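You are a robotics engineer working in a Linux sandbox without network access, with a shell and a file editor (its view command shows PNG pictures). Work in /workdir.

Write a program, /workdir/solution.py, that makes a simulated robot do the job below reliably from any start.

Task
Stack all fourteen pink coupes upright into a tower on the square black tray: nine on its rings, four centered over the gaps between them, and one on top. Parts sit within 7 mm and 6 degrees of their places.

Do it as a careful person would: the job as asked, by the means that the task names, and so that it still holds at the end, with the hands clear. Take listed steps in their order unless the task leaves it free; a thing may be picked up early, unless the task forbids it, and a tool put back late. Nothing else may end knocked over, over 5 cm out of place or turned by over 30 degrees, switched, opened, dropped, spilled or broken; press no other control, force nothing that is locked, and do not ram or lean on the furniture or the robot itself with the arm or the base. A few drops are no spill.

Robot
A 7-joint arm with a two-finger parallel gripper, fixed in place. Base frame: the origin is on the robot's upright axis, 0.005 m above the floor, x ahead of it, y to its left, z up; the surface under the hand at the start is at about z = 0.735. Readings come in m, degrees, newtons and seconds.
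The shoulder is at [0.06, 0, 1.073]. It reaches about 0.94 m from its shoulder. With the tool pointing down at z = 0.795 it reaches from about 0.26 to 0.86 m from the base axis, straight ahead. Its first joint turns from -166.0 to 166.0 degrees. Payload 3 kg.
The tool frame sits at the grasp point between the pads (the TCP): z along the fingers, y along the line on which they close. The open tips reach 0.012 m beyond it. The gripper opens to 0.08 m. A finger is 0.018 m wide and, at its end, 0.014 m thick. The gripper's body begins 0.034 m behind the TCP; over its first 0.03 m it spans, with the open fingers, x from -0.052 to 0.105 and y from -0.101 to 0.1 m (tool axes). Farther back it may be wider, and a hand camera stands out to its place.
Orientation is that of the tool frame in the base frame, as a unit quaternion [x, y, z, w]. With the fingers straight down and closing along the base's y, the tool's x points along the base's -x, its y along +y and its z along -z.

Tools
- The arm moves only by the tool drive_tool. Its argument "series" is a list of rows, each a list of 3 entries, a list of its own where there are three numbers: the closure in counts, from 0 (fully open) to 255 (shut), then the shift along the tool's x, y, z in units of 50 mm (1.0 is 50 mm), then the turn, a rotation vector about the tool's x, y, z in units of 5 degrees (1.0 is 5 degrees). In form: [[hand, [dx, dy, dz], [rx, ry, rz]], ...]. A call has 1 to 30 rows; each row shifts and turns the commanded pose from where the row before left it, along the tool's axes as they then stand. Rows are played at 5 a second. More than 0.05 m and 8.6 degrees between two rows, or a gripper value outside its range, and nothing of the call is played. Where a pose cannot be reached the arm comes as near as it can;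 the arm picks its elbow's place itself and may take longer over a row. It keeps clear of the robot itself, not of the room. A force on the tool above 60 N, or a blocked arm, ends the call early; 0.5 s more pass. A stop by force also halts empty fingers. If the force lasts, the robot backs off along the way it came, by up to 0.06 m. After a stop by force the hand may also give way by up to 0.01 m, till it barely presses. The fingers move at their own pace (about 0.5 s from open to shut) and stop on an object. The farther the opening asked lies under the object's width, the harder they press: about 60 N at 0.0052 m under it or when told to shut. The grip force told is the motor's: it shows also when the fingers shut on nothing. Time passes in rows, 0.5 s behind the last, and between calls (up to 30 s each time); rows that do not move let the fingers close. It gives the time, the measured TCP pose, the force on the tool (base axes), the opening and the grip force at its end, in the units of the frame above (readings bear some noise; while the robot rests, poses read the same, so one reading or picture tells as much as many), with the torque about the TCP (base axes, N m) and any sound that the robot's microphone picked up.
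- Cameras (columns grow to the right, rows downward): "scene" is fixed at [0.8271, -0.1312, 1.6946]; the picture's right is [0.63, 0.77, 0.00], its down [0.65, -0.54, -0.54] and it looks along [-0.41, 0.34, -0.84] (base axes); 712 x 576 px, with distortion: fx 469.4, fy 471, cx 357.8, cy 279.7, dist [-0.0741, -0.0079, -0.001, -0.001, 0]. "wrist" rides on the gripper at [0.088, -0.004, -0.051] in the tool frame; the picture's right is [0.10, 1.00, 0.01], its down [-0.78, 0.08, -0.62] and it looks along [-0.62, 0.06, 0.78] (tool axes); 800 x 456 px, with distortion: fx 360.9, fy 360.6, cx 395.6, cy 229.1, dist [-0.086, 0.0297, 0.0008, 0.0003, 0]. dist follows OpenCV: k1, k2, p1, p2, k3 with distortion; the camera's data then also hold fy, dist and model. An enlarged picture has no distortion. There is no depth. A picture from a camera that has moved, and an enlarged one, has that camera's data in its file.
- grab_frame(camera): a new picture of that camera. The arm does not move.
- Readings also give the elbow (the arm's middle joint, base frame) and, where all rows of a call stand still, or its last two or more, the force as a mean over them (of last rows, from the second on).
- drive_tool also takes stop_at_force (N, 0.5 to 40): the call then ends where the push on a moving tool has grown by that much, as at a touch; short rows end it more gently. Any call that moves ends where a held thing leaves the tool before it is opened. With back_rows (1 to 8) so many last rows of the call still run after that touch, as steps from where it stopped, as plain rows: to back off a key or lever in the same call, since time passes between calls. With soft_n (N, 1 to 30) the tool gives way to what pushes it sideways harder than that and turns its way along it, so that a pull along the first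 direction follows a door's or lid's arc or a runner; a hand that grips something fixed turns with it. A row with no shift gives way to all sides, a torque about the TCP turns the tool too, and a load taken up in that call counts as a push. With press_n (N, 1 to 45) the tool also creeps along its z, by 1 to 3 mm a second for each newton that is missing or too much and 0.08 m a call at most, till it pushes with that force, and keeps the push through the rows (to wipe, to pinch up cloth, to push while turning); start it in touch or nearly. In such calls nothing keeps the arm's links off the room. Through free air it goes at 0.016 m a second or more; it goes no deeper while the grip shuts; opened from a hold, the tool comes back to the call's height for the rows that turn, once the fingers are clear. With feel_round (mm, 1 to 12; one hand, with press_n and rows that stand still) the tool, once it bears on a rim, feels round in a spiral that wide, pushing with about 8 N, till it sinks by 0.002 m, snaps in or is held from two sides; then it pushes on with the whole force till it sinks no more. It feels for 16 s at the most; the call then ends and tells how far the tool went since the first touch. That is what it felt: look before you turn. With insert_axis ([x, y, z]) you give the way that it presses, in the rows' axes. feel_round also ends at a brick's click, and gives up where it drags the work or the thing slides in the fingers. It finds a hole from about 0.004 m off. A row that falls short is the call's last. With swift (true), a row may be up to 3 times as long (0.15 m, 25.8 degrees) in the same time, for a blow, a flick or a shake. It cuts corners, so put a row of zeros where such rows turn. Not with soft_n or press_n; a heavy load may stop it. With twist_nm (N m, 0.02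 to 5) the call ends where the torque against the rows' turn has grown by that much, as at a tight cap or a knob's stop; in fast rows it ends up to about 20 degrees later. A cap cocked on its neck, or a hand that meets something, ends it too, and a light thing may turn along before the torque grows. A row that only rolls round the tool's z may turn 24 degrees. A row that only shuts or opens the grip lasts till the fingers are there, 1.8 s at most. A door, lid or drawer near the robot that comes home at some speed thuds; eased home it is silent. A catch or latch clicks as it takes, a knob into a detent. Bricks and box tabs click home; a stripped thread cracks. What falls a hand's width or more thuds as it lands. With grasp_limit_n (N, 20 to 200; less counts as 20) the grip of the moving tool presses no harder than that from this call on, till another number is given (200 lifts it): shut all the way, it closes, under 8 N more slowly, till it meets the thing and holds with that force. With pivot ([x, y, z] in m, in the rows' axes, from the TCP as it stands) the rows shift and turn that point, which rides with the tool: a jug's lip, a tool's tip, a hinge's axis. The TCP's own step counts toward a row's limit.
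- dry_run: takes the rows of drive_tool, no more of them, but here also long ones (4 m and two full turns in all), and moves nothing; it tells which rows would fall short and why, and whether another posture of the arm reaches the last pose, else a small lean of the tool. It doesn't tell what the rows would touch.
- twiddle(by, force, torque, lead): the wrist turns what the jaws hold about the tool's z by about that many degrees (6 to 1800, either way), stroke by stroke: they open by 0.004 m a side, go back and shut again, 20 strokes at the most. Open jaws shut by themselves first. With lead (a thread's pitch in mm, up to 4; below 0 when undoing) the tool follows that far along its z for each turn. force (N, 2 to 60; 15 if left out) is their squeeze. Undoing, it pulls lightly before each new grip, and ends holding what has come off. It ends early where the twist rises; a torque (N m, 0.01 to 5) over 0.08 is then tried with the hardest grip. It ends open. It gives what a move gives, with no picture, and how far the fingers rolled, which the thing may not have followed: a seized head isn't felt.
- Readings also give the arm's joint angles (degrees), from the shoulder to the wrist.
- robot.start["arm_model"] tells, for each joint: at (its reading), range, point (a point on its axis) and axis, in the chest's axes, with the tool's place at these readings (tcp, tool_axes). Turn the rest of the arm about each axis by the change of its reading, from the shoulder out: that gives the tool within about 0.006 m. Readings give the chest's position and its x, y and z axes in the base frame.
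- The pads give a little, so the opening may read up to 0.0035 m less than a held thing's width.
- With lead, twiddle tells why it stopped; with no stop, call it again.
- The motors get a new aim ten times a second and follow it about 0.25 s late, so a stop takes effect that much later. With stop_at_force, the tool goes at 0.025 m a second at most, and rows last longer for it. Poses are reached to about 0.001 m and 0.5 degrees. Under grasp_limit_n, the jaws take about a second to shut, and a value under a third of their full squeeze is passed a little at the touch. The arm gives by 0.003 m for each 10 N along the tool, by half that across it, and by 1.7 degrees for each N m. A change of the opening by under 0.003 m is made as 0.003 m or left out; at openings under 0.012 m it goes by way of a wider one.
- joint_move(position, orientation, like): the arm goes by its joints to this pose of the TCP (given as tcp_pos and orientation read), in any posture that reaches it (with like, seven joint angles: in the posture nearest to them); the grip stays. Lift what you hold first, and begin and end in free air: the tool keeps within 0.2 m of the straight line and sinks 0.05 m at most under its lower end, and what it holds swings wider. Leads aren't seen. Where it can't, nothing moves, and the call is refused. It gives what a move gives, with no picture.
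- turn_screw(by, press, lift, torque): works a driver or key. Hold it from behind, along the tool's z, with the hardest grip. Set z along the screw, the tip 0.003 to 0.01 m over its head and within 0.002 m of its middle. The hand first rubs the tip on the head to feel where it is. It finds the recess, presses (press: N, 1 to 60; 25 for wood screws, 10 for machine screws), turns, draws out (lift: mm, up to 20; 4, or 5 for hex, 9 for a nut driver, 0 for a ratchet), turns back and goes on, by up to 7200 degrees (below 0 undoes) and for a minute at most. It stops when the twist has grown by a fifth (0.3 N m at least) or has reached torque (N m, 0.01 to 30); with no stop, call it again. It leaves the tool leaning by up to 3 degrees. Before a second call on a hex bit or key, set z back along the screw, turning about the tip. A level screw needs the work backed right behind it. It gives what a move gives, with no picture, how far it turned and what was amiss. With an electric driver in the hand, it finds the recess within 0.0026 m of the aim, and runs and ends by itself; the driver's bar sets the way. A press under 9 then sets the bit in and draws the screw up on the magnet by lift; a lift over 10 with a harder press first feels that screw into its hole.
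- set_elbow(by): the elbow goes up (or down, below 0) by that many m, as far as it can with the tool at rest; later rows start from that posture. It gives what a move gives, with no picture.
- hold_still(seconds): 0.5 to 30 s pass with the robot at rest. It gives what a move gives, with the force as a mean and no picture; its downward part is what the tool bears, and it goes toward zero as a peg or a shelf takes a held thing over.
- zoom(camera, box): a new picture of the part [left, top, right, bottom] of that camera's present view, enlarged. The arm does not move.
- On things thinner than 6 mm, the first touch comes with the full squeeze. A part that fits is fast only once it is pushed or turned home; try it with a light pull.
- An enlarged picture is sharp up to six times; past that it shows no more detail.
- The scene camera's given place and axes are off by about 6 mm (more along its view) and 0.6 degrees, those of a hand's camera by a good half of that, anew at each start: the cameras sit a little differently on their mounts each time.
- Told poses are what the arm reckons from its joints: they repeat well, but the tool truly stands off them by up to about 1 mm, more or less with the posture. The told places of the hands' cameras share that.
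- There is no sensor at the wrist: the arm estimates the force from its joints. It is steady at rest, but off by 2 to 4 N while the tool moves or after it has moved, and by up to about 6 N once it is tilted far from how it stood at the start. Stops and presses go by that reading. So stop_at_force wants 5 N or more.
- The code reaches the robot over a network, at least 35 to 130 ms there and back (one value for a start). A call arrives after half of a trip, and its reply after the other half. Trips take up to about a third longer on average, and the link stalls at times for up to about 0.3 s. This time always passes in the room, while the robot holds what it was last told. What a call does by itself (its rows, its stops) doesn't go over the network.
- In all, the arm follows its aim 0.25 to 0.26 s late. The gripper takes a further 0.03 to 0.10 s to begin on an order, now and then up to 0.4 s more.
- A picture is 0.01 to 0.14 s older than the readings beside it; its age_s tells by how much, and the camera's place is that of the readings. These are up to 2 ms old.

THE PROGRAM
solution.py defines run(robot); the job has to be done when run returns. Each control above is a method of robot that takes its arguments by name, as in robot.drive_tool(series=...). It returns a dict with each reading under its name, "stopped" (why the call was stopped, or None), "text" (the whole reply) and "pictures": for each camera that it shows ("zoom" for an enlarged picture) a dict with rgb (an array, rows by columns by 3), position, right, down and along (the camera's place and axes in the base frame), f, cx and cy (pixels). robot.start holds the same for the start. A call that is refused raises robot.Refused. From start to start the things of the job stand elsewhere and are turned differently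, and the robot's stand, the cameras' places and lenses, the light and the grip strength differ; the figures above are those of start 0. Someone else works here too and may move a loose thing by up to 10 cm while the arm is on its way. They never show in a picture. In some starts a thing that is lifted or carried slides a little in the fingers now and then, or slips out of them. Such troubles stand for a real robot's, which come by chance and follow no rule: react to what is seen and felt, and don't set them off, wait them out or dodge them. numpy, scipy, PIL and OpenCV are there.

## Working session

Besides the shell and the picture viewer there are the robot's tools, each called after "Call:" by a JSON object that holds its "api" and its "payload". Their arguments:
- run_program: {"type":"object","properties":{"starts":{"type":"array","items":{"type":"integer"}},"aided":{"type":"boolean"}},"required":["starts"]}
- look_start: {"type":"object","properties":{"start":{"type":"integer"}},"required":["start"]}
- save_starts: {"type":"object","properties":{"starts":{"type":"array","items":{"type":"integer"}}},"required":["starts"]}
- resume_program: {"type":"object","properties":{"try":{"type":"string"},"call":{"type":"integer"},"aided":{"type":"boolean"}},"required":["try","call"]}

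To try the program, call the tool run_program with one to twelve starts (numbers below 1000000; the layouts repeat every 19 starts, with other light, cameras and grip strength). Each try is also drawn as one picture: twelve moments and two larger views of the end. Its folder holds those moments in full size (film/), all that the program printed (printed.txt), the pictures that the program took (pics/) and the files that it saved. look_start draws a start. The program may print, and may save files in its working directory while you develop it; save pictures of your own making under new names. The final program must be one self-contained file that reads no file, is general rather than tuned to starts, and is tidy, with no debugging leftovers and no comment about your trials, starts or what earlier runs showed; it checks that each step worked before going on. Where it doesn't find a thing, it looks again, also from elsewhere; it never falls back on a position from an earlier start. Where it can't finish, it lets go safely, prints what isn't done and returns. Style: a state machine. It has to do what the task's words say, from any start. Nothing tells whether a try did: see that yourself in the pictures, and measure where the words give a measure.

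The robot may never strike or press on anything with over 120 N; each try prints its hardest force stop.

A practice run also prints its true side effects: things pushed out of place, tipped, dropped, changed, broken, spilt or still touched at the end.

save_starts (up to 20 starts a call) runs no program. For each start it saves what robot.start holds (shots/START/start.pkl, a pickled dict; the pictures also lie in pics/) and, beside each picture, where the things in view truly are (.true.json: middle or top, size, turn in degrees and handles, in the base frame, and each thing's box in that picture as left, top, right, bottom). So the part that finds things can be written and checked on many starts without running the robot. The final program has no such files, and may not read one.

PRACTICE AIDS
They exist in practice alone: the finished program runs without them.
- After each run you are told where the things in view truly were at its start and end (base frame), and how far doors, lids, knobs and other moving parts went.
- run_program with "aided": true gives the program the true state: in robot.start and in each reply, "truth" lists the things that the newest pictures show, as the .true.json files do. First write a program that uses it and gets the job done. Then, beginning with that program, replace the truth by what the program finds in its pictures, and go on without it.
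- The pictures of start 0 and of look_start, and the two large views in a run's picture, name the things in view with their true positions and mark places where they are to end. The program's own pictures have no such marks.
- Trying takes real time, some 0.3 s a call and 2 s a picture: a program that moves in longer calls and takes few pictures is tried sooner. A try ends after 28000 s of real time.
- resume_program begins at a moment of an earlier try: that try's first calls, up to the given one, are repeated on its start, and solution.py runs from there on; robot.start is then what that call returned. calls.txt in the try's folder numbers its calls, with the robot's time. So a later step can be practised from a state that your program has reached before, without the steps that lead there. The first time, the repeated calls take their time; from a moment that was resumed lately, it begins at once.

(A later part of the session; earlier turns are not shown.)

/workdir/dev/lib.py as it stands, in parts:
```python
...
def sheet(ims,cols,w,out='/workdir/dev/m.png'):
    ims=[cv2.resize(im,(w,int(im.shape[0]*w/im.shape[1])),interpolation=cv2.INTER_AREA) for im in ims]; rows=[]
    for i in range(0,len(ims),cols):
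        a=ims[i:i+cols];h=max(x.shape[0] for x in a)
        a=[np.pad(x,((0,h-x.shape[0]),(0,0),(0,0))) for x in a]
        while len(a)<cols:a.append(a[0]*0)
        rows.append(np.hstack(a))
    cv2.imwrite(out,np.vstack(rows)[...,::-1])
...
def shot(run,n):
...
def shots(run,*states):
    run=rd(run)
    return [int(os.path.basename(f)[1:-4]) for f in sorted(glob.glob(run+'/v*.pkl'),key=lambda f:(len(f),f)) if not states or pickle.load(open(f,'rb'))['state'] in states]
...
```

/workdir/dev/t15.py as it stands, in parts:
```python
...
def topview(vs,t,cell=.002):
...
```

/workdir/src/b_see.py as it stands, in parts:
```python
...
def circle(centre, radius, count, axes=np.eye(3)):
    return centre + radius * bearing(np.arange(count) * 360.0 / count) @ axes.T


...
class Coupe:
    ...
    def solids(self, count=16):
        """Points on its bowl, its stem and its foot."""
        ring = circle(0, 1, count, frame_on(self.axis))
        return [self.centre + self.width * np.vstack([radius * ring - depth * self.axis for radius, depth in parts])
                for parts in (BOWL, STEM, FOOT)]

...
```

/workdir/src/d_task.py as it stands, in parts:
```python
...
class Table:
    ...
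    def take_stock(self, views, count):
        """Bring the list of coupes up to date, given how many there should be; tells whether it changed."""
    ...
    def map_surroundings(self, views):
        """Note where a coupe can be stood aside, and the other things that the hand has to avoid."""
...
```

```bash
cd /workdir; sed -n 420,620p src/d_task.py
```

```text
        start = arm.direction(arm.position)
        for turn in (0, 30, 60, -30, -60):
            if tray:
                break
            target = middle + 0.62 * bearing(start + turn)
            arm.move((*arm.viewpoint(target, SURFACE_GUESS + SURVEY_HEIGHT), 0.05))
            tray = find_tray(arm.look(), target, 0.4) or find_tray(arm.overview(), middle, 0.95)
        if not tray:
            return State.FINISH
        self.sighting = tray.facing(arm.direction(tray.centre))
        return State.CALIBRATE

    def calibrate(self):
        """Measure the tray and the camera's mount from views all round the rings and one light touch."""
        arm, tray = self.arm, self.sighting
        views, sightings = [], []
        for height, twist, lean in ((0.33, 0, -10), (0.25, -80, 0), (0.25, 0, -25), (0.25, 90, 15)):
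            arm.move((*arm.viewpoint(tray.centre, tray.centre[2] + height, twist, lean), 0.05))
            views.append(arm.look())
            seen = find_tray(views[-1], tray.centre, 0.24)
            if not seen:
                return State.FIND_TRAY
            tray = seen.facing(tray.yaw)
            sightings.append(tray)
        arm.mount, tray = calibrate(views, sightings)
        arm.straighten(tray.centre[2] + 0.3)
        for twist in (60, -60):
            axes = attitude(arm.direction(tray.centre) + twist)
            arm.move((at_height(tray.centre, arm.position[2]), axes, 0.04), (tray.centre + 0.12 * UP, axes, 0.03))
            views.append(arm.look())
        if not rings_agree(views, tray):
            return State.FIND_TRAY
        arm.mount, tray = calibrate(views, [tray] * len(views))
        axes = attitude(arm.direction(tray.centre))
        arm.aim_jaws(0.02)
        arm.move((arm.position, axes, 0.03), (tray.centre + 0.04 * UP, axes, 0.02))
        touched = arm.feel(tray.centre, axes, 0.0015)
        floor = arm.position[2] - FINGER_REACH
        arm.rise(0.05)
        views.append(arm.look())
        if not touched or abs(floor - tray.centre[2]) > 0.006:
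            return State.FIND_TRAY
        arm.mount, tray = calibrate(views, [tray] * len(views), floor)
        if not rings_agree(views, tray):
            return State.FIND_TRAY
        self.table = Table(tray)
        self.planner = Planner(arm, self.table)
        return State.SURVEY

    def survey(self):
        """Look along the table, and also nearer and farther while coupes are missing."""
        arm, table = self.arm, self.table
        ahead = arm.direction(table.tray.centre)
        views, changed, count = [], False, len(PLACES) - bool(self.hold)
        self.climb()
        for beyond in (0.03, -0.08, 0.16):
            side = np.copysign(1, (arm.position - table.tray.centre) @ bearing(ahead + 90))
            for aside in np.linspace(0.45, -0.45, 7) * side:
                target = table.tray.centre + beyond * bearing(ahead) + aside * bearing(ahead + 90)
                arm.move((*arm.viewpoint(at_height(target, table.level(0)), table.floor + SURVEY_HEIGHT,
                                         lean=-20 if beyond < 0 else 0), 0.05))
                arm.straighten(table.floor + SURVEY_HEIGHT - 0.02)
                views.append(self.look())
            changed |= table.track_tray(views)
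            changed |= table.take_stock(views, count)
            if len(table.coupes) == count:
                break
        if not table.stands:
            table.map_surroundings(views)
        self.confirmed = self.previous is State.RECOVER and not changed
        return State.CARRY if self.hold else State.CHOOSE

    def choose(self):
        self.step = self.planner.next_pick()
        if self.step:
            return State.APPROACH
        return State.FINISH if self.previous is State.SURVEY else State.SURVEY

    def approach(self):
        """Come down over the coupe, and see from two heights that it rests where it was."""
        arm, step = self.arm, self.step
        arm.straighten(self.table.floor + 0.3)
        arm.aim_jaws(self.table.width + GRIP_PLAY)
        position, axes = step.pose
        if not self.travel(position + 0.08 * UP, axes):
            return State.RECOVER
        for above, allowed in ((0.025, 0.006), (None, 0.003)):
            view = self.look()
            seen = fit_coupe([view], step.coupe, LEVEL, others=self.table.others(step.coupe))
            if seen.share < FOUND or seen.distance(step.coupe) > allowed or self.disturbed(view):
                return State.RECOVER
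            step.coupe.centre = seen.centre
            if step.coupe in self.planner.seats().values():
                return State.CHOOSE
            position, axes = step.pose
            if above and arm.feel(position + above * UP, axes, 0.005):
                return State.RECOVER
        return State.GRASP

    def grasp(self):
        arm, step = self.arm, self.step
        if arm.feel(*step.pose, 0.003):
            return State.RECOVER
        arm.set_jaws(0)
        if not self.gripping():
            return State.RECOVER
        self.table.coupes.remove(step.coupe)
        self.hold = step.hold
        return State.CARRY

    def carry(self):
        planner, hold = self.planner, self.hold
        self.step = planner.seating(hold) or planner.parking(hold) or planner.laying(hold)
        if not self.step:
            return State.FINISH
        position, axes = self.step.pose
        arrived = self.travel(position + 0.03 * UP, axes, descend=False)
        return State.SET_DOWN if arrived and self.gripping() else State.RECOVER

    def set_down(self):
        """Lower the coupe by what the camera shows of it, till it is felt to rest at the right height."""
        arm, step = self.arm, self.step
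        for _ in range(5):
            if self.disturbed(self.see_hold() if step.coupe.upright else self.look()):
                break
            if self.hold.axis @ step.hold.axis < 0.99 or step.place and self.hold.share < FOUND:
                return State.CARRY
            position, axes = pose_for(self.hold, step.coupe, step.axes)
            above = arm.position[2] - position[2]
            arm.move((position + above * UP, axes, 0.005), stop_at_force=BUMP_FORCE)
            if above > 0.04:
                if arm.feel(position + 0.025 * UP, axes, 0.005) or not self.gripping():
                    break
                continue
            leeway = 0.0035 if step.coupe.upright and self.hold.share > FOUND else 0.02
            touched = arm.feel(position - (leeway + 0.005) * UP, axes, expected=position[2])
            if not self.gripping():
                break
            if abs(arm.position[2] - position[2]) < leeway if touched else not step.coupe.upright:
                return State.RELEASE
            arm.rise(0.012)
        return State.RECOVER

    def release(self):
        """Open, slide the pads off the rim, and see that the coupe has stayed where it was put."""
        arm, table, step = self.arm, self.table, self.step
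        position, axes = arm.position, arm.axes
        arm.set_jaws(table.width + RELEASE_PLAY)
        self.hold, self.confirmed = None, False
        self.planner.settings[step.place] += 1
        for wipe in (0.003, 0.005, 0.007):
            arm.move((position - wipe * UP, axes, 0.003), stop_at_force=BUMP_FORCE)
            arm.move((position + 0.02 * UP, axes, 0.006))
            view = self.look()
            stayed = fit_coupe([view], step.coupe, LEVEL, search=0.006, others=table.coupes)
            clinging = fit_coupe([view], step.coupe.shifted(0.02 * UP), SHIFT, search=0.006, others=table.coupes)
            if clinging.share < max(stayed.share, FOUND):
                break
        if not stayed.upright or stayed.share < FOUND or stayed.distance(step.coupe) > GOOD_FIT:
            return State.SURVEY
        table.coupes.append(stayed)
        tier_full = step.place and len(self.planner.seats()) in (9, 13)
        return State.SURVEY if tier_full else State.CHOOSE

    def recover(self):
        """After a slip, a bump or a miss: free the hand and look at everything again."""
        arm = self.arm
        self.planner.setbacks.append((arm.position, arm.axes[:, 1]))
        self.step.coupe.share = 0.0
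        if not self.gripping():
            self.hold = None
            arm.set_jaws(self.table.width + RELEASE_PLAY)
        return State.SURVEY

    def finish(self):
        """Leave nothing in the hand, take it clear, and tell what is not done."""
        arm = self.arm
        if not self.table:
            print("Not done: the tray was not found, so no coupe is stacked.")
            return State.DONE
        missing = len(PLACES) - len(self.planner.seats())
        print(f"Not done: {missing} of the tower's places lack an upright coupe." if missing else "The tower stands.")
        if self.hold:
            self.step = self.planner.parking(self.hold) or self.planner.laying(self.hold)
            if self.step:
                position, axes = self.step.pose
                self.travel(position + 0.03 * UP, axes)
            arm.feel(at_height(arm.position, self.table.floor), arm.axes)
            arm.set_jaws(self.table.width + RELEASE_PLAY)
        self.climb()
        arm.move((*arm.viewpoint(self.table.tray.centre, self.table.floor + SURVEY_HEIGHT, lean=5), 0.05))
        return State.DONE


def run(robot):
    TowerBuilder(robot).run()
```

```bash
cd /workdir; cat dev/trace.py dev/inj.py dev/mkres.py dev/mk.sh; python3 dev/st.py 57; ls runs/019_start57 runs/019_start57/pics | head -50
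```

```text
# ---- development trace (not part of the final program)
import pickle, builtins, time as _time, traceback
_LOG=open('log.txt','w'); _n=[0]
np.set_printoptions(precision=1,suppress=True,linewidth=200)
def _log(*a): builtins.print(*a,file=_LOG,flush=True)
def print(*a): _log(*a); builtins.print(*a)
def _c(c): return 'None' if c is None else '%s t%.0f s%.2f'%(np.round(c.centre*1000,1),tilt_of(c.axis),c.share)
def _pack(c): return None if c is None else (c.centre,c.axis,c.width)
INJECT=0
class _Spy:
    def __init__(s,robot): s.r=robot; s.start=robot.start; s.Refused=robot.Refused; s.b=None; s.rng=np.random.default_rng(int(1e4*sum(robot.start['tcp_pos']))); s.drops=sorted(s.rng.choice(14,INJECT,replace=False)); s.seen=list(robot.start.get('truth') or [])
    def __getattr__(s,name):
        def call(**kw):
            if INJECT and name=='drive_tool' and s.b._state=='carry' and s.b.previous is State.GRASP and s.drops and len(s.b.planner.seats())>=s.drops[0] and s.b.step.place:
                s.drops.pop(0); rows=kw['series']; k=int(s.rng.integers(5,max(6,min(12,len(rows)-2)))); op=int(255*(1-(s.b.table.width+.012)/.08))
                s.r.drive_tool(series=rows[:k]+[[op,*x[1:]] for x in rows[k:k+3]]); _n[0]+=1; _log('  INJECT row',k,'of',len(rows)); builtins.print('drop at',len(s.b.planner.seats()),'call',_n[0])
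                r=s.r.drive_tool(series=[[255,[0,0,0],[0,0,0]]]); r['stopped']='injected'
            else: r=getattr(s.r,name)(**kw)
            _n[0]+=1
            for t in r.get('truth') or []:
                c=np.array(t['centre']); held=s.b.hold is not None and np.linalg.norm(c-(r.get('tcp_pos') or s.b.arm.position))<.055
                if not held and not any(t['name']==o['name'] and np.abs(c-o['centre']).max()<.0025 and abs(t.get('tilt',0)-o.get('tilt',0))<3 for o in s.seen):
                    s.seen.append(t); _log('  TRUE',t['name'],t['centre'],t.get('tilt'))
            if name=='grab_frame':
                b=s.b; cam={k:v for k,v in r['pictures'][kw['camera']].items() if k!='rgb'}; t=b.table
                pickle.dump(dict(cam=cam,camera=kw['camera'],p=b.arm.position,R=b.arm.axes,opening=b.arm.opening,mount=b.arm.mount,truth=r.get('truth'),state=b._state,hold=_pack(b.hold),
                    target=b.step and _pack(b.step.coupe),tray=t and (t.tray.centre,t.tray.yaw,t.tray.pitch),coupes=t and [_pack(c) for c in t.coupes]),open('v%03d.pkl'%_n[0],'wb'))
                _log('  #%d pic'%_n[0])
            elif name=='dry_run': _log('  #%d dry'%_n[0],r['text'][:200])
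            else:
                odd=[l for l in r['text'].split('\n') if 'out of reach' in l or 'sound' in l.lower() or 'heard' in l]
                _log('  #%d %s t%.0f'%(_n[0],name[:5],r['time_s']),np.array(r['tcp_pos'])*1000,'F',r['ft_force'],'op',r['opening'],r['gripper_force'],'q',np.round(r['joint angles']).astype(int),(r['stopped'] or '')[:110],*odd)
            return r
        return call
def _wrap(cls,name,after):
    f=getattr(cls,name)
    def g(self,*a,**k):
        t=_time.process_time(); r=f(self,*a,**k); after(self,r,_time.process_time()-t,*a); return r
    setattr(cls,name,g)
def _state(name):
    f=getattr(TowerBuilder,name)
    def g(self):
        self._state=name; _log(name.upper()); return f(self)
    setattr(TowerBuilder,name,g)
for _s in State:
    if _s is not State.DONE: _state(_s.name.lower())
_wrap(Table,'take_stock',lambda s,r,t,*a:_log('  STOCK',len(s.coupes),'changed',r,'cpu %.1f'%t,'|'.join(_c(c) for c in s.coupes)))
_wrap(Table,'track_tray',lambda s,r,t,*a:_log('  TRAY moved',r,s.tray.centre*1000,'%.1f %.2f'%(s.tray.yaw,s.tray.pitch*1000)))
_wrap(Table,'contradicted',lambda s,r,t,*a:r and _log('  CONTRADICTED'))
_wrap(Table,'map_surroundings',lambda s,r,t,*a:_log('  POSTS cpu %.1f'%t,len(s.scenery),sorted({(int(p[0]*50)*2,int(p[1]*50)*2) for p in s.scenery if p[2]>s.floor+.15})))
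_wrap(TowerBuilder,'see_hold',lambda s,r,t,*a:_log('  HOLD',s.hold.centre*1000,np.degrees(s.hold.axis[:2]),'%.2f'%s.hold.share))
for _m in ('next_pick','seating','parking','laying'):
    _wrap(Planner,_m,lambda s,r,t,*a,m=_m:_log('  '+m,'cpu %.1f'%t,r and (_c(r.coupe),r.place,'slant %.0f twist %.0f lean %.0f'%(slant_of(r.hold),s.arm.twist(*r.pose),tilt_of(-r.axes[:,2])))))
_fit=fit_coupe
def fit_coupe(views,guess,freedom,whole=True,**k):
    r=_fit(views,guess,freedom,whole,**k)
    if whole and _B[0]._state in ('approach','release'): _log('  fit',_c(r),'d',(r.centre-guess.centre)*1000)
    return r
_cal=calibrate
def calibrate(views,s,height=None):
    m,t=_cal(views,s,height); _log('  CAL',m*1000,t.centre*1000,'%.2f %.2f'%(t.yaw,t.pitch*1000),[ring_support([v],t)[0]*100//max(1,ring_support([v],t)[1])+0 for v in views].__repr__().replace('np.int64','')); return m,t
_B=[None]
def run(robot):
    if 'wrist' not in robot.start['pictures']:
        r=robot.grab_frame(camera='wrist'); robot.start['pictures']=r['pictures']; robot.start['truth']=r.get('truth')
    spy=_Spy(robot); b=spy.b=_B[0]=TowerBuilder(spy)
    try: b.run()
    except Exception: print(traceback.format_exc()[-900:])
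    print(' '.join('%s%d'%(k.name[:3],v) for k,v in b.visits.items()))
    if robot.start.get('truth'):
        T=robot.grab_frame(camera='scene')['truth']+robot.grab_frame(camera='wrist')['truth']
        tr=[t for t in T if t['name']=='square drip tray'][0]; cs=[t for t in T if t['name']=='tasting coupe']
        tray=Tray(np.array(tr['centre']),tr['yaw'],tr['size'][0]*.2773).facing(b.table.tray.yaw); H=tr['size'][0]/3.8*1.296; z0=min(c['centre'][2] for c in cs if c['tilt']<3)
        E=[min((round(1000*float(np.linalg.norm(at_height(tray.spot(i,j),z0+k*H)-c['centre'])),1),c['tilt']) for c in cs) for i,j,k in PLACES]
        _log('ERRS',E); print('WORST',max(e[0] for e in E),max(e[1] for e in E))
INJECT=2
from lib import *
# mkres.py run:call ... -> dev/res.py, which restores the program's knowledge for resume_program
out={}
for a in sys.argv[1:]:
    run,call=a.split(':'); run='/workdir/runs/'+run
    vs=[shot(run,n) for n in shots(run,'survey')[:7]]; t=vs[0].table; t.take_stock(vs,14); t.map_surroundings(vs)
    v=shot(run,min(n for n in shots(run) if n>int(call)))
    l=[l for l in open(run+'/log.txt') if l.startswith(f'  #{call} ')][0]; p=tuple(float(x)/1000 for x in l.split('[')[1].split(']')[0].split())
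    out[p]=(v.d['mount'],v.d['tray'],v.d['coupes'],[s.centre for s in t.stands],t.scenery)
open('/workdir/dev/res.py','w').write('''
_RES=pickle.loads(%r)
def _resume(self):
    self._state='resume'
    mount,tray,coupes,stands,scenery=_RES[min(_RES,key=lambda p:np.linalg.norm(self.arm.position-p))]
    self.arm.mount=mount; t=self.table=Table(Tray(*tray)); t.coupes=[Coupe(*c,.7) for c in coupes]; t.stands=[Coupe(s,UP,t.width) for s in stands]; t.scenery=scenery
    self.planner=Planner(self.arm,t); return State.SURVEY
TowerBuilder.find_tray=_resume
'''%pickle.dumps(out))
#!/bin/sh
cd /workdir && cat src/a_head.py src/b_see.py src/c_arm.py src/d_task.py "$@" > solution.py && python3 -m py_compile solution.py && python3 -c "import solution" && wc -l solution.py; rm -rf __pycache__
== 019_start57
57 INJECT row 8 of 12
57 coupe [0.409, 0.305, 0.761] 84
59 CARRY->RECOVER #59 drive t105 [471.9 443.4 929.6] F [1.4, -0.5, -0.5] op 0.0 11.2 injected
76 STOCK 14 changed True cpu 7.9 [416.9 338.8 770. ] t82 s0.67
79 APPROACH->RECOVER fit [432.1 401.7 809.2] t0 s0.34 d [0.3 0.4 0. ]
96 STOCK 14 changed False cpu 8.2 [417.2 338.8 769.4] t83 s0.63
121 next_pick cpu 27.3 None
137 STOCK 14 changed False cpu 8.4 [417.5 338.4 770. ] t82 s0.65
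166 next_pick cpu 24.0 None
182 STOCK 14 changed False cpu 8.9 [417.4 338.3 769.8] t82 s0.62
188 next_pick cpu 25.2 None
runs/019_start57:
calls.txt
film
film.png
log.txt
pics
printed.txt
solution.py
v002.pkl
v004.pkl
v006.pkl
v008.pkl
v010.pkl
v012.pkl
v014.pkl
v019.pkl
v022.pkl
v024.pkl
v026.pkl
v028.pkl
v030.pkl
v032.pkl
v034.pkl
v036.pkl
v038.pkl
v042.pkl
v045.pkl
v051.pkl
v053.pkl
v055.pkl
v063.pkl
v065.pkl
v067.pkl
v069.pkl
v071.pkl
v073.pkl
v076.pkl
v079.pkl
v083.pkl
v085.pkl
v087.pkl
v089.pkl
v091.pkl
v093.pkl
v096.pkl
v099.pkl
v101.pkl
v105.pkl
v108.pkl
v114.pkl
```

```bash
cd /workdir; cat dev/lib.py; cat dev/t15.py; ls dev; sed -n 1,140p src/b_see.py
```

```text
import glob,pickle,sys,time,os
for f in ('a_head','b_see','c_arm','d_task'): exec(compile(open(f'/workdir/src/{f}.py').read(),f,'exec'))
np.set_printoptions(precision=2,suppress=True,linewidth=200)
def load(f,mount=np.zeros(6)):
    d=pickle.load(open(f,'rb')); c=d['cam']
    if c['rgb'].ndim<3: c['rgb']=cv2.imdecode(c['rgb'],1)[...,::-1].copy()
    v=View(c,mount); v.rgb=c['rgb']; v.d=d
    v.cs=np.array([[*t['centre'][:2],t['centre'][2]+t['size'][2]/2] for t in d.get('truth') or [] if t['name']=='tasting coupe'])
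    return v
RUNS=sorted(glob.glob('/workdir/runs/00[34]_*'))
R8=sorted(glob.glob('/workdir/runs/008_*'))
def draw(im,v,pts,col=(0,255,0),r=0):
    for p in v.project(np.asarray(pts)):
        if abs(p).max()<5000: cv2.circle(im,(int(round(p[0])),int(round(p[1]))),r,col,-1)
def sheet(ims,cols,w,out='/workdir/dev/m.png'):
    ims=[cv2.resize(im,(w,int(im.shape[0]*w/im.shape[1])),interpolation=cv2.INTER_AREA) for im in ims]; rows=[]
    for i in range(0,len(ims),cols):
        a=ims[i:i+cols];h=max(x.shape[0] for x in a)
        a=[np.pad(x,((0,h-x.shape[0]),(0,0),(0,0))) for x in a]
        while len(a)<cols:a.append(a[0]*0)
        rows.append(np.hstack(a))
    cv2.imwrite(out,np.vstack(rows)[...,::-1])
def rd(run): return sorted(glob.glob(f'/workdir/runs/*_start{run}'))[-1] if isinstance(run,int) else run
def shot(run,n):
    run=rd(run); d=pickle.load(open(f'{run}/v{n:03d}.pkl','rb')); c=d['cam']
    pngs=sorted(glob.glob(run+'/pics/*.png'),key=lambda f:int(os.path.basename(f).split('_')[0])); pngs=pngs[len(pngs)-len(shots(run))-2*('ERRS' in open(run+'/log.txt').read()):]
    c['rgb']=cv2.imread(pngs[shots(run).index(n)])[...,::-1].copy()
    hold=d['hold'] and Coupe(*d['hold'])
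    hand=[s@d['R'].T+d['p'] for s in Arm.fingers(d['opening'])+(hold.solids() if hold else [])]
    v=View(c,d['mount'],hand) if d['camera']=='wrist' else View(c); v.rgb=c['rgb']; v.d=d; v.n=n; v.hold=hold; v.target=d['target'] and Coupe(*d['target'])
    if d['tray']:
        v.table=Table(Tray(*d['tray'])); v.table.coupes=[Coupe(*c) for c in d['coupes']]
    return v
def shots(run,*states):
    run=rd(run)
    return [int(os.path.basename(f)[1:-4]) for f in sorted(glob.glob(run+'/v*.pkl'),key=lambda f:(len(f),f)) if not states or pickle.load(open(f,'rb'))['state'] in states]
def fallen_sets():
    out=[]
    for s in (26,31,32):
        r=f'/workdir/runs/008_start{s}'; mount,tc,yaw,pitch=pickle.load(open(r+'/cal.pkl','rb'))
        vs=[load(f,mount) for f in sorted(glob.glob(r+'/f*_after.pkl'))]
        for v in vs: v.hand=[x@v.d['R'].T+v.d['p'] for x in Arm.fingers(.08)]
        out.append((r,vs,Table(Tray(tc,yaw,pitch))))
    for r,a in (('/workdir/runs/010_start13',247),('/workdir/runs/010_start10',345)):
        vs=[shot(r,n) for n in [n for n in shots(r,'survey') if n>a][:7]]; out.append((r,vs,vs[0].table))
    return out
def truths(vs):
    T={}
    for v in vs:
        for t in v.d['truth']:
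            if t['name']=='tasting coupe' and all(np.linalg.norm(np.array(k)-t['centre'])>.01 for k in T): T[tuple(t['centre'])]=t
    return list(T.values())
def crop(im,v,p,half=.075,size=260):
    c=v.project(np.array(p)); s=half*v.scale(np.array(p))
    M=np.array([[2*s/size,0,c[0]-s],[0,2*s/size,c[1]-s]])
    return cv2.warpAffine(im,M,(size,size),flags=cv2.WARP_INVERSE_MAP|cv2.INTER_CUBIC)
from lib import *
def topview(vs,t,cell=.002):
    a=azimuth(t.tray.centre); u,w=np.meshgrid(np.arange(.42,-.3,-cell),np.arange(.66,-.66,-cell),indexing='ij')
    P=t.tray.centre+u[...,None]*bearing(a)+w[...,None]*bearing(a+90)
    im=np.zeros(P.shape,np.uint8); best=np.full(u.shape,9e9)
    for v in vs:
        px=v.project(P); d=np.where(v.contains(px)&(sample(v.hidden(),px)==0),np.abs(px[...,0]-400),9e9)
        m=d<best; im[m]=sample(v.rgb,px)[m]; best=np.minimum(best,d)
    def px(p): d=p[:3]-t.tray.centre; return int((.66-d@bearing(a+90))/cell),int((.42-d@bearing(a))/cell)
    return im,px
if __name__=='__main__':
  ims=[]
  for run in map(int,sys.argv[1:]):
    vs=[shot(run,n) for n in shots(run,'survey')[:7]]; t=vs[0].table; t.take_stock(vs,14); t.map_surroundings(vs); print(run,len(t.coupes))
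    im,px=topview(vs,t)
    for p in sorted(t.scenery,key=lambda p:p[2]):
        h=p[2]-t.floor; cv2.circle(im,px(p),2,(255,0,0) if h>.15 else (255,255,0) if h>.07 else (0,255,0) if h>.05 else (0,0,255),-1)
    for c in t.coupes: cv2.circle(im,px(c.centre),14,(255,0,255),1)
    ims.append(im)
  sheet(ims,2,700)
aided1.py
an.py
an2.py
an3.py
base.py
cal.pkl
ed.py
ev.py
exp2.py
exp3.py
exp4.py
head.py
inj.py
lg.sh
lib.py
m.png
mk.sh
mkres.py
mont.py
ov.py
ov2.py
pc.py
pitch.py
pv.py
res.py
sc0.png
sc1.png
sc2.png
sc3.png
src_010b
st.py
t1.py
t10.py
t11.py
t12.py
t13.py
t14.py
t15.py
t16.py
t17.py
t18.py
t2.py
t3.py
t4.py
t5.py
t6.py
t7.py
t8.py
t9.py
trace.py
wr0.png
wr1.png
wr2.png
wr3.png


# ---------------------------------------------------------------- geometry

def unit(v):
    return v / np.linalg.norm(v, axis=-1, keepdims=True)


def wrap(angle, low=-180.0):
    return (angle - low) % 360.0 + low


def flat_distance(a, b):
    return np.linalg.norm((np.asarray(a) - b)[..., :2], axis=-1)


def at_height(point, z):
    return np.array([point[0], point[1], z])


def at_level(v):
    return v * [1.0, 1.0, 0.0]


def bearing(angle):
    """Level unit vectors at the given angles."""
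    a = np.radians(angle)
    return np.stack([np.cos(a), np.sin(a), np.zeros_like(a)], axis=-1)


def azimuth(v):
    return np.degrees(np.arctan2(v[1], v[0]))


def tilt_of(axis):
    return np.degrees(np.arccos(np.clip(axis[2], -1, 1)))


def frame_on(axis):
    """Axes whose z is the given one and whose y is level."""
    return Rotation.from_euler("ZY", [azimuth(axis), tilt_of(axis)], degrees=True).as_matrix()


def turn_between(a, b):
    return Rotation.align_vectors([b], [a])[0].as_matrix()


def attitude(yaw, lean=0.0):
    """Tool axes with the camera looking along yaw and the fingers leaning that way from straight down."""
    return Rotation.from_euler("ZY", [yaw, 180.0 - lean], degrees=True).as_matrix()


def lattice(*ranges):
    return np.stack(np.meshgrid(*ranges, indexing="ij"), axis=-1).reshape(-1, len(ranges))


def circle(centre, radius, count, axes=np.eye(3)):
    return centre + radius * bearing(np.arange(count) * 360.0 / count) @ axes.T


def clearance(points, columns):
    """Least distance from points to upright cylinders, given as rows of x, y, top and radius."""
    aside = flat_distance(points[:, None], columns[:, :3]) - columns[:, 3]
    above = points[:, None, 2] - columns[:, 2]
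    outside = np.hypot(np.maximum(aside, 0), np.maximum(above, 0))
    return np.min(outside + np.minimum(np.maximum(aside, above), 0), initial=np.inf)


# ------------------------------------------------------------------ vision

class View:
    """A picture, its camera model and the colour maps that the detectors read."""

    def __init__(self, picture, mount=np.zeros(6), hand=()):
        told = np.array([picture["right"], picture["down"], picture["along"]]).T
        self.told_axes = Rotation.from_matrix(told).as_matrix()
        self.told_origin = np.array(picture["position"], float)
        self.focal = np.array([picture["f"], picture.get("fy", picture["f"])])
        self.middle = np.array([picture["cx"], picture["cy"]])
        self.lens = np.array(picture.get("dist", np.zeros(5)), float)
        self.size = np.array(picture["rgb"].shape[1::-1])
        self.hand = list(hand)
        self.remount(mount)
        smooth = cv2.GaussianBlur(picture["rgb"].astype(np.float32), (0, 0), 0.6)
        self.logs = np.log(smooth + 20)
        red, green, blue = cv2.split(self.logs)
        self.light = (red + green + blue) / 3
        self.gold = green - blue
        self.tint = cv2.merge([red - green, green - blue])
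        slopes = [cv2.Sobel(smooth, -1, dx, 1 - dx, scale=1 / 1200) for dx in (0, 1)]
        self.edge = np.sqrt(np.sqrt(np.sum(slopes[0] ** 2 + slopes[1] ** 2, axis=2)))

    def remount(self, mount):
        """Correct the told camera pose by a shift and a turn (radians) in its own axes."""
        self.origin = self.told_origin + self.told_axes @ mount[:3]
        self.axes = self.told_axes @ Rotation.from_rotvec(mount[3:]).as_matrix()

    def project(self, points):
        local = (points - self.origin) @ self.axes
        depth = np.maximum(local[..., 2], 1e-4)
        x, y = local[..., 0] / depth, local[..., 1] / depth
        k1, k2, p1, p2, k3 = self.lens
        r2 = np.minimum(x * x + y * y, 3.0)
        gain = 1 + r2 * (k1 + r2 * (k2 + r2 * k3)) + np.clip(2 * (p1 * y + p2 * x), -0.02, 0.02)
        return np.stack([x * gain + p2 * r2, y * gain + p1 * r2], axis=-1) * self.focal + self.middle

    def rays(self, pixels):
        """Lines of sight through pixels, in the camera's own axes."""
        bent = ((pixels - self.middle) / self.focal).reshape(-1, 1, 2)
        flat = cv2.undistortPointsIter(bent, np.eye(3), self.lens, None, None,
                                       (cv2.TERM_CRITERIA_COUNT, 20, 0)).reshape(-1, 2)
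        return np.column_stack([flat, np.ones(len(flat))])

    def land(self, rays, z):
        """Where lines of sight meet the level plane at height z."""
        lines = rays @ self.axes.T
        return self.origin + lines * (z - self.origin[2]) / lines[:, 2:]

    def contains(self, pixels, margin=2):
        return np.all((pixels >= margin) & (pixels <= self.size - 1 - margin), axis=-1)

    def depth(self, points):
        return (points - self.origin) @ self.axes[:, 2]

    def scale(self, point):
        """Pixels per metre at a point."""
        return self.focal[0] / max(self.depth(point), 0.02)

    def contour(self, solid, count):
        """A loop of points along the outline that a convex solid shows."""
        corners = cv2.convexHull(self.project(solid).astype(np.float32), returnPoints=False).ravel()
        loop = solid[np.append(corners, corners[0])]
        way = np.append(0, np.cumsum(np.linalg.norm(np.diff(self.project(loop), axis=0), axis=1)))
        return np.column_stack([np.interp(np.arange(count) * way[-1] / count, way, values) for values in loop.T])

    def hidden(self, solids=()):
        """A mask of the hand and of other convex solids, each given as points on it."""
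        mask = np.zeros(self.size[::-1], np.uint8)
        for solid in self.hand + list(solids):
            pixels = np.clip(self.project(solid), -3000, 3000).round().astype(np.int32)
```

```bash
cd /workdir; sed -n 270,531p src/b_see.py
```

```text
def ring_misses(view, tray, rays, owners):
    middles = tray.spot(owners[:, :1], owners[:, 1:])
    return flat_distance(view.land(rays, tray.centre[2]), middles) - RING_PER_PITCH * tray.pitch


def ring_support(views, tray, coupes=()):
    """How many points of the bare rings the views show where the tray has them, and how many they should."""
    bare = [ring for ring in RINGS if all(flat_distance(c.foot, tray.spot(*ring)) > 0.02 for c in coupes)]
    solids = solids_of(coupes)
    there = due = 0
    for view, ring in product(views, bare):
        loop = circle(tray.spot(*ring), RING_PER_PITCH * tray.pitch, 36)
        found, _, good = trace(view, view.light, loop, 0.0018, 0.004, 0.2)
        close = flat_distance(view.land(view.rays(found), tray.centre[2]), loop) < 0.002
        shown = view.shows(loop, solids)
        there, due = there + np.sum(shown & good & close), due + np.sum(shown)
    return there, due


def rings_agree(views, tray):
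    """Whether every view shows the bare tray at this pose."""
    return all(there > 0.6 * due for there, due in (ring_support([view], tray) for view in views))


def robust_fit(misses, guess):
    rough = least_squares(misses, guess, loss="soft_l1", f_scale=0.003, x_scale="jac", gtol=None)
    return least_squares(misses, rough.x, loss="soft_l1", f_scale=0.0005, x_scale="jac", gtol=None).x


def refine_tray(views, tray):
    """The tray shifted and turned onto the rings that the views show."""
    traces = [trace_rings(view, tray) for view in views]

    def moved(x):
        return Tray(tray.centre + [x[0], x[1], 0], tray.yaw + x[2], tray.pitch)

    def misses(x):
        return np.concatenate([ring_misses(view, moved(x), *traced) for view, traced in zip(views, traces)]
                              + [1e-4 * x])

    return moved(robust_fit(misses, np.zeros(3)))


def calibrate(views, sightings, height=None):
    """The hand camera's mounting error and the tray, from several views of the rings and a felt height."""
    traces = [trace_rings(view, seen) for view, seen in zip(views, sightings)]

    def tray_of(x):
        return Tray(np.r_[x[6:8], x[10] if height is None else height], x[8], x[9])

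    def misses(x):
        for view in views:
            view.remount(x[:6])
        rings = [ring_misses(view, tray_of(x), *traced) for view, traced in zip(views, traces)]
        return np.concatenate(rings + [0.05 * x[:6]] * 25)

    first = sightings[0]
    guess = np.r_[np.zeros(6), first.centre[:2], first.yaw, first.pitch, first.centre[2]]
    x = robust_fit(misses, guess if height is None else guess[:10])
    misses(x)
    return x[:6], tray_of(x)


@dataclass(eq=False)
class Coupe:
    """A coupe's pose and size, and the share of its outline that a fit found."""
    centre: np.ndarray
    axis: np.ndarray
    width: float
    share: float = 0.0

    @property
    def foot(self):
        return self.centre - HEIGHT_PER_WIDTH * self.width * self.axis

    @property
    def upright(self):
        return tilt_of(self.axis) < 4

    def shifted(self, by):
        return replace(self, centre=self.centre + by)

    def out_of(self, position, axes):
        """From the frame of a tool at that pose to the base frame."""
        return replace(self, centre=position + axes @ self.centre, axis=axes @ self.axis)

    def into(self, position, axes):
        """From the base frame to that of a tool at that pose."""
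        return replace(self, centre=(self.centre - position) @ axes, axis=self.axis @ axes)

    def distance(self, other):
        return np.linalg.norm(self.centre - other.centre)

    def carries(self, other):
        """Whether the other stands or lies on its mouth."""
        ends = np.array([other.foot, other.centre])
        return (other.centre[2] > self.centre[2] + 0.25 * self.width and self.upright
                and np.any(flat_distance(ends, self.centre) < 0.88 * self.width))

    def loop(self, part, count):
        radius, depth = part
        return circle(self.centre - depth * self.width * self.axis, radius * self.width, count, frame_on(self.axis))

    def solids(self, count=16):
        """Points on its bowl, its stem and its foot."""
        ring = circle(0, 1, count, frame_on(self.axis))
        return [self.centre + self.width * np.vstack([radius * ring - depth * self.axis for radius, depth in parts])
                for parts in (BOWL, STEM, FOOT)]

    def columns(self):
        """Upright cylinders that cover it."""
        if self.upright:
            return np.array([[*self.centre, self.width / 2]])
        points = np.vstack(self.solids())
        return np.column_stack([points, np.full(len(points), 0.003)])


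def likeliest(fits):
    return max(fits, key=lambda fit: fit.share)


def solids_of(coupes):
    return [solid for coupe in coupes for solid in coupe.solids()]


def columns_of(coupes):
    return np.vstack([np.zeros((0, 4))] + [coupe.columns() for coupe in coupes])


def outline(view, coupe, whole, solids):
    """A coupe's gold rim, and the edges of its bowl and foot, as loops with the parts of them that show."""
    bowl, stem, foot = coupe.solids(48)
    rim = coupe.loop(RIM_CIRCLE, 72)
    toward = view.origin - rim
    facing = (toward @ coupe.axis > 0) | (np.sum(toward * (rim - coupe.centre), axis=1) > 0)
    yield rim, facing & view.shows(rim, [foot, *solids]), view.gold, 0.003, 0.06
    for solid, other in ((bowl, foot), (foot, bowl)) if whole else ():
        loop = view.contour(solid, 72)
        yield loop, view.shows(loop, [other, stem, *solids]), view.edge, 0.0012, 0.03


def fit_coupe(views, guess, free, whole=True, search=0.004, others=()):
    """Fit the free ones of a coupe's x, y, z and two tilts to what shows of it among the other coupes."""
    coupe = guess
    solids = solids_of(other for other in others if other.distance(guess) < 0.2)
    for reach in (search, search / 2, 0.0015):
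        parts = [(view, loop, shown, *trace(view, image, loop, width, reach, least))
                 for view in views for loop, shown, image, width, least in outline(view, coupe, whole, solids)]
        shown, found, across, good = (np.concatenate(column) for column in list(zip(*parts))[2:])
        slack = np.repeat([max(0.0005 * view.scale(coupe.centre), 0.8) for view, *_ in parts], 72)
        good &= shown
        if good.sum() < 12:
            return replace(guess, share=0.0)
        hinges = frame_on(coupe.axis)[:, :2] / coupe.width

        def misses(x):
            turn = Rotation.from_rotvec(hinges @ x[3:]).as_matrix()
            pixels = [view.project((loop - coupe.centre) @ turn.T + coupe.centre + x[:3]) for view, loop, *_ in parts]
            return np.sum((np.vstack(pixels) - found) * across, axis=1) / slack

        x = np.zeros(5)
        start = misses(x)
        slope = np.column_stack([(misses(1e-5 * e) - start) / 1e-5 for e in np.eye(5)[free]])
        for softness in (4, 2, 1, 1):
            weight = good / (1 + ((start + slope @ x[free]) / softness) ** 2)
            x[free] = np.linalg.lstsq(slope * weight[:, None], -start * weight, rcond=1e-3)[0]
        x = np.clip(x, -0.012, 0.012)
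        good &= np.abs(misses(x)) < 1.5
        coupe = Coupe(coupe.centre + x[:3], Rotation.from_rotvec(hinges @ x[3:]).apply(coupe.axis), coupe.width)
    return replace(coupe, share=good.sum() / max(shown.sum(), len(shown) / (3 if whole else 2)))


def find_upright(view, centre, reach, width):
    """What look like the rims of upright coupes near the level plane through a point."""
    radius = RIM_CIRCLE[0] * width
    plan = Plan(view, centre, reach, 0.0015)
    lines = plan.lines(view.gold, 0.005, 0.25)
    score = (plan.round_mean(lines, radius - 0.0005, radius + 0.0005)
             - plan.round_mean(lines, 0.3 * radius, 0.75 * radius))
    fits = [fit_coupe([view], Coupe(plan.points[tuple(cell)], UP, width), LEVEL, whole=False)
            for cell in plan.peaks(score, 0.6 * radius, 0.15)[:20]]
    return [fit for fit in fits if fit.share > 0.3]


def pinkness(views, coupes):
    """For each view, how like the known coupes' colour its pixels are: 1 if alike, -2 if not, 0 if hidden."""
    hidden = [view.hidden(solids_of(coupes)) for view in views]
    bins = [np.clip(view.tint * 32 + 24, 0, 63).astype(int) @ [64, 1] for view in views]
    samples = ([b[mask > view.hidden()] for b, mask, view in zip(bins, hidden, views)],
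               [b[mask == 0] for b, mask in zip(bins, hidden)])
    counts = [np.bincount(np.concatenate(part), minlength=4096).reshape(64, 64) for part in samples]
    pink, other = (gaussian_filter(count / max(count.sum(), 1), blur).ravel() for count, blur in zip(counts, (2, 1)))
    likeness = (3 * pink / (pink + other + 1e-6) - 2).astype(np.float32)
    return [likeness[b] * (cv2.dilate(mask, np.ones((5, 5))) == 0) for b, mask in zip(bins, hidden)]


def agreement(views, maps, points):
    """The mean over the views of their maps at some points, drawn toward zero where few views see them."""
    total, count = np.zeros(points.shape[:-1]), np.ones(points.shape[:-1])
    for view, image in zip(views, maps):
        pixels = view.project(points)
        values = sample(image, pixels) * view.contains(pixels)
        total += values
        count += values != 0
    return total / count


def find_strays(views, known, grid, width):
    """Rough poses, at any tilt, of coupes that would explain the pink that the known ones do not."""
    maps = pinkness(views, known)
    mass = gaussian_filter(np.maximum(agreement(views, maps, grid), 0), 1.2)
    tops = (mass == maximum_filter(mass, 5)) & (mass > 0.2)
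    heights = np.linspace(-1, 1, 250)[:, None]
    tilted = np.sqrt(1 - heights ** 2) * bearing(137.5 * np.arange(250)) + heights * UP
    resting = np.vstack([UP, unit(bearing(np.arange(0, 360, 6)) + LYING_SLOPE * UP)])
    shape = np.vstack(Coupe(0.2 * width * UP, UP, width).solids(6))
    floor, nudges, strays = grid[..., 2].min(), lattice(*[(-1, 0, 1)] * 3), []
    for axes, highest in ((resting, floor + 0.003), (tilted, np.inf)):
        frames = np.array([frame_on(axis).T for axis in axes])
        limits = np.array([floor - 0.005, highest]) - (shape @ frames)[..., 2].min(axis=1, keepdims=True)
        cores = shape * [0.8, 0.8, 1.0] @ frames
        for middle in grid[tops][np.argsort(-mass[tops])][:8]:
            for nudge in (0.008, 0.004, 0.002):
                middles = np.repeat(middle + nudge * nudges[:, None], len(axes), axis=1)
                middles[..., 2] = np.clip(middles[..., 2], *limits.T)
                scores = agreement(views, maps, middles[:, :, None] + cores).mean(axis=2)
                best = np.unravel_index(scores.argmax(), scores.shape)
                middle, axis = middles[best], axes[best[1]]
            if scores[best] > 0:
                strays.append(Coupe(middle + 0.2 * width * axis, axis, width, scores[best] / 3))
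    return strays


def find_clutter(views, known, points):
    """Those of the points that every view shows in a colour unlike that of the table and the trays."""
    plain = np.median([view.tint[::8, ::8] for view in views], axis=(0, 1, 2))
    maps = [np.where(np.linalg.norm(view.tint - plain, axis=2) > 0.3, 1, -2).astype(np.float32)
            * (cv2.dilate(view.hidden(solids_of(known)), np.ones((9, 9))) == 0) for view in views]
    return points[agreement(views, maps, points) > 0.6]


def find_posts(views, spots):
    """Those of the spots over which views from different sides agree on a tall upright edge."""
    votes, voters, sides = np.zeros(len(spots)), np.zeros(len(spots)), np.zeros_like(spots)
    for view in views:
        sideways = np.cross(UP, unit(at_level(spots - view.origin)))
        hidden = view.hidden()
        edges, count = np.zeros(len(spots)), np.zeros(len(spots))
        for height in np.linspace(0.05, 0.17, 13):
            points = spots + height * UP
            pixels = view.project(points)
            steps = [1.5 * unit(view.project(points + 0.001 * way) - pixels + 1e-9) for way in (sideways, UP)]
            across, along = (np.linalg.norm(sample(view.logs, pixels + step) - sample(view.logs, pixels - step),
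                                            axis=-1) for step in steps)
            seen = view.contains(pixels) & (sample(hidden, pixels) == 0)
            edges += seen * np.clip((across - 1.5 * along) / 0.12, 0, 1)
            count += seen
        voting = count >= 7
        votes += voting * np.log(0.02 + edges / np.maximum(count, 1))
        voters += voting
        sides += voting[:, None] * bearing(2 * azimuth(sideways.T))
    return spots[(np.linalg.norm(sides, axis=1) < 0.95 * voters) & (votes - 0.5 > voters * np.log(0.55))]
```

```bash
cd /workdir/dev; cat > t19.py <<'EOF'
from lib import *
from t15 import topview
ims=[];S={}
for run,a in ((54,163),(56,322),(57,167)):
    vs=[shot(run,n) for n in shots(run,'survey')[:7]]; t0=vs[0].table; t0.take_stock(vs,14); t0.map_surroundings(vs)
    ns=[n for n in shots(run,'survey') if n>a][:7]
    vs=[shot(run,n) for n in ns]; t=vs[0].table; t.take_stock(vs,14); t.stands=t0.stands; t.scenery=t0.scenery
    im,px=topview(vs,t)
    for p in sorted(t.scenery,key=lambda p:p[2]):
        h=p[2]-t.floor; cv2.circle(im,px(p),2,(255,0,0) if h>.15 else (255,255,0) if h>.07 else (0,255,0) if h>.05 else (0,0,255),-1)
    for c in t.coupes:
        for p in np.vstack(c.solids()): cv2.circle(im,px(p),0,(255,0,255),-1)
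    for c in t.stands: cv2.circle(im,px(c.centre),3,(0,255,255),1)
    ims.append(im)
    S[run]=dict(tray=(t.tray.centre,t.tray.yaw,t.tray.pitch),coupes=[(c.centre,c.axis,c.width) for c in t.coupes],stands=[s.centre for s in t.stands],scenery=t.scenery,p=vs[-1].d['p'],R=vs[-1].d['R'])
pickle.dump(S,open('states.pkl','wb'))
sheet(ims,2,800)
EOF
python3 t19.py; cd ..; grep -h " dry " runs/019_start5[467]/log.txt | sed 's/#[0-9]* //' | cut -c1-210 | sort | uniq -c | sort -rn | head -20
```

```text
    392   dry every row is in reach
```

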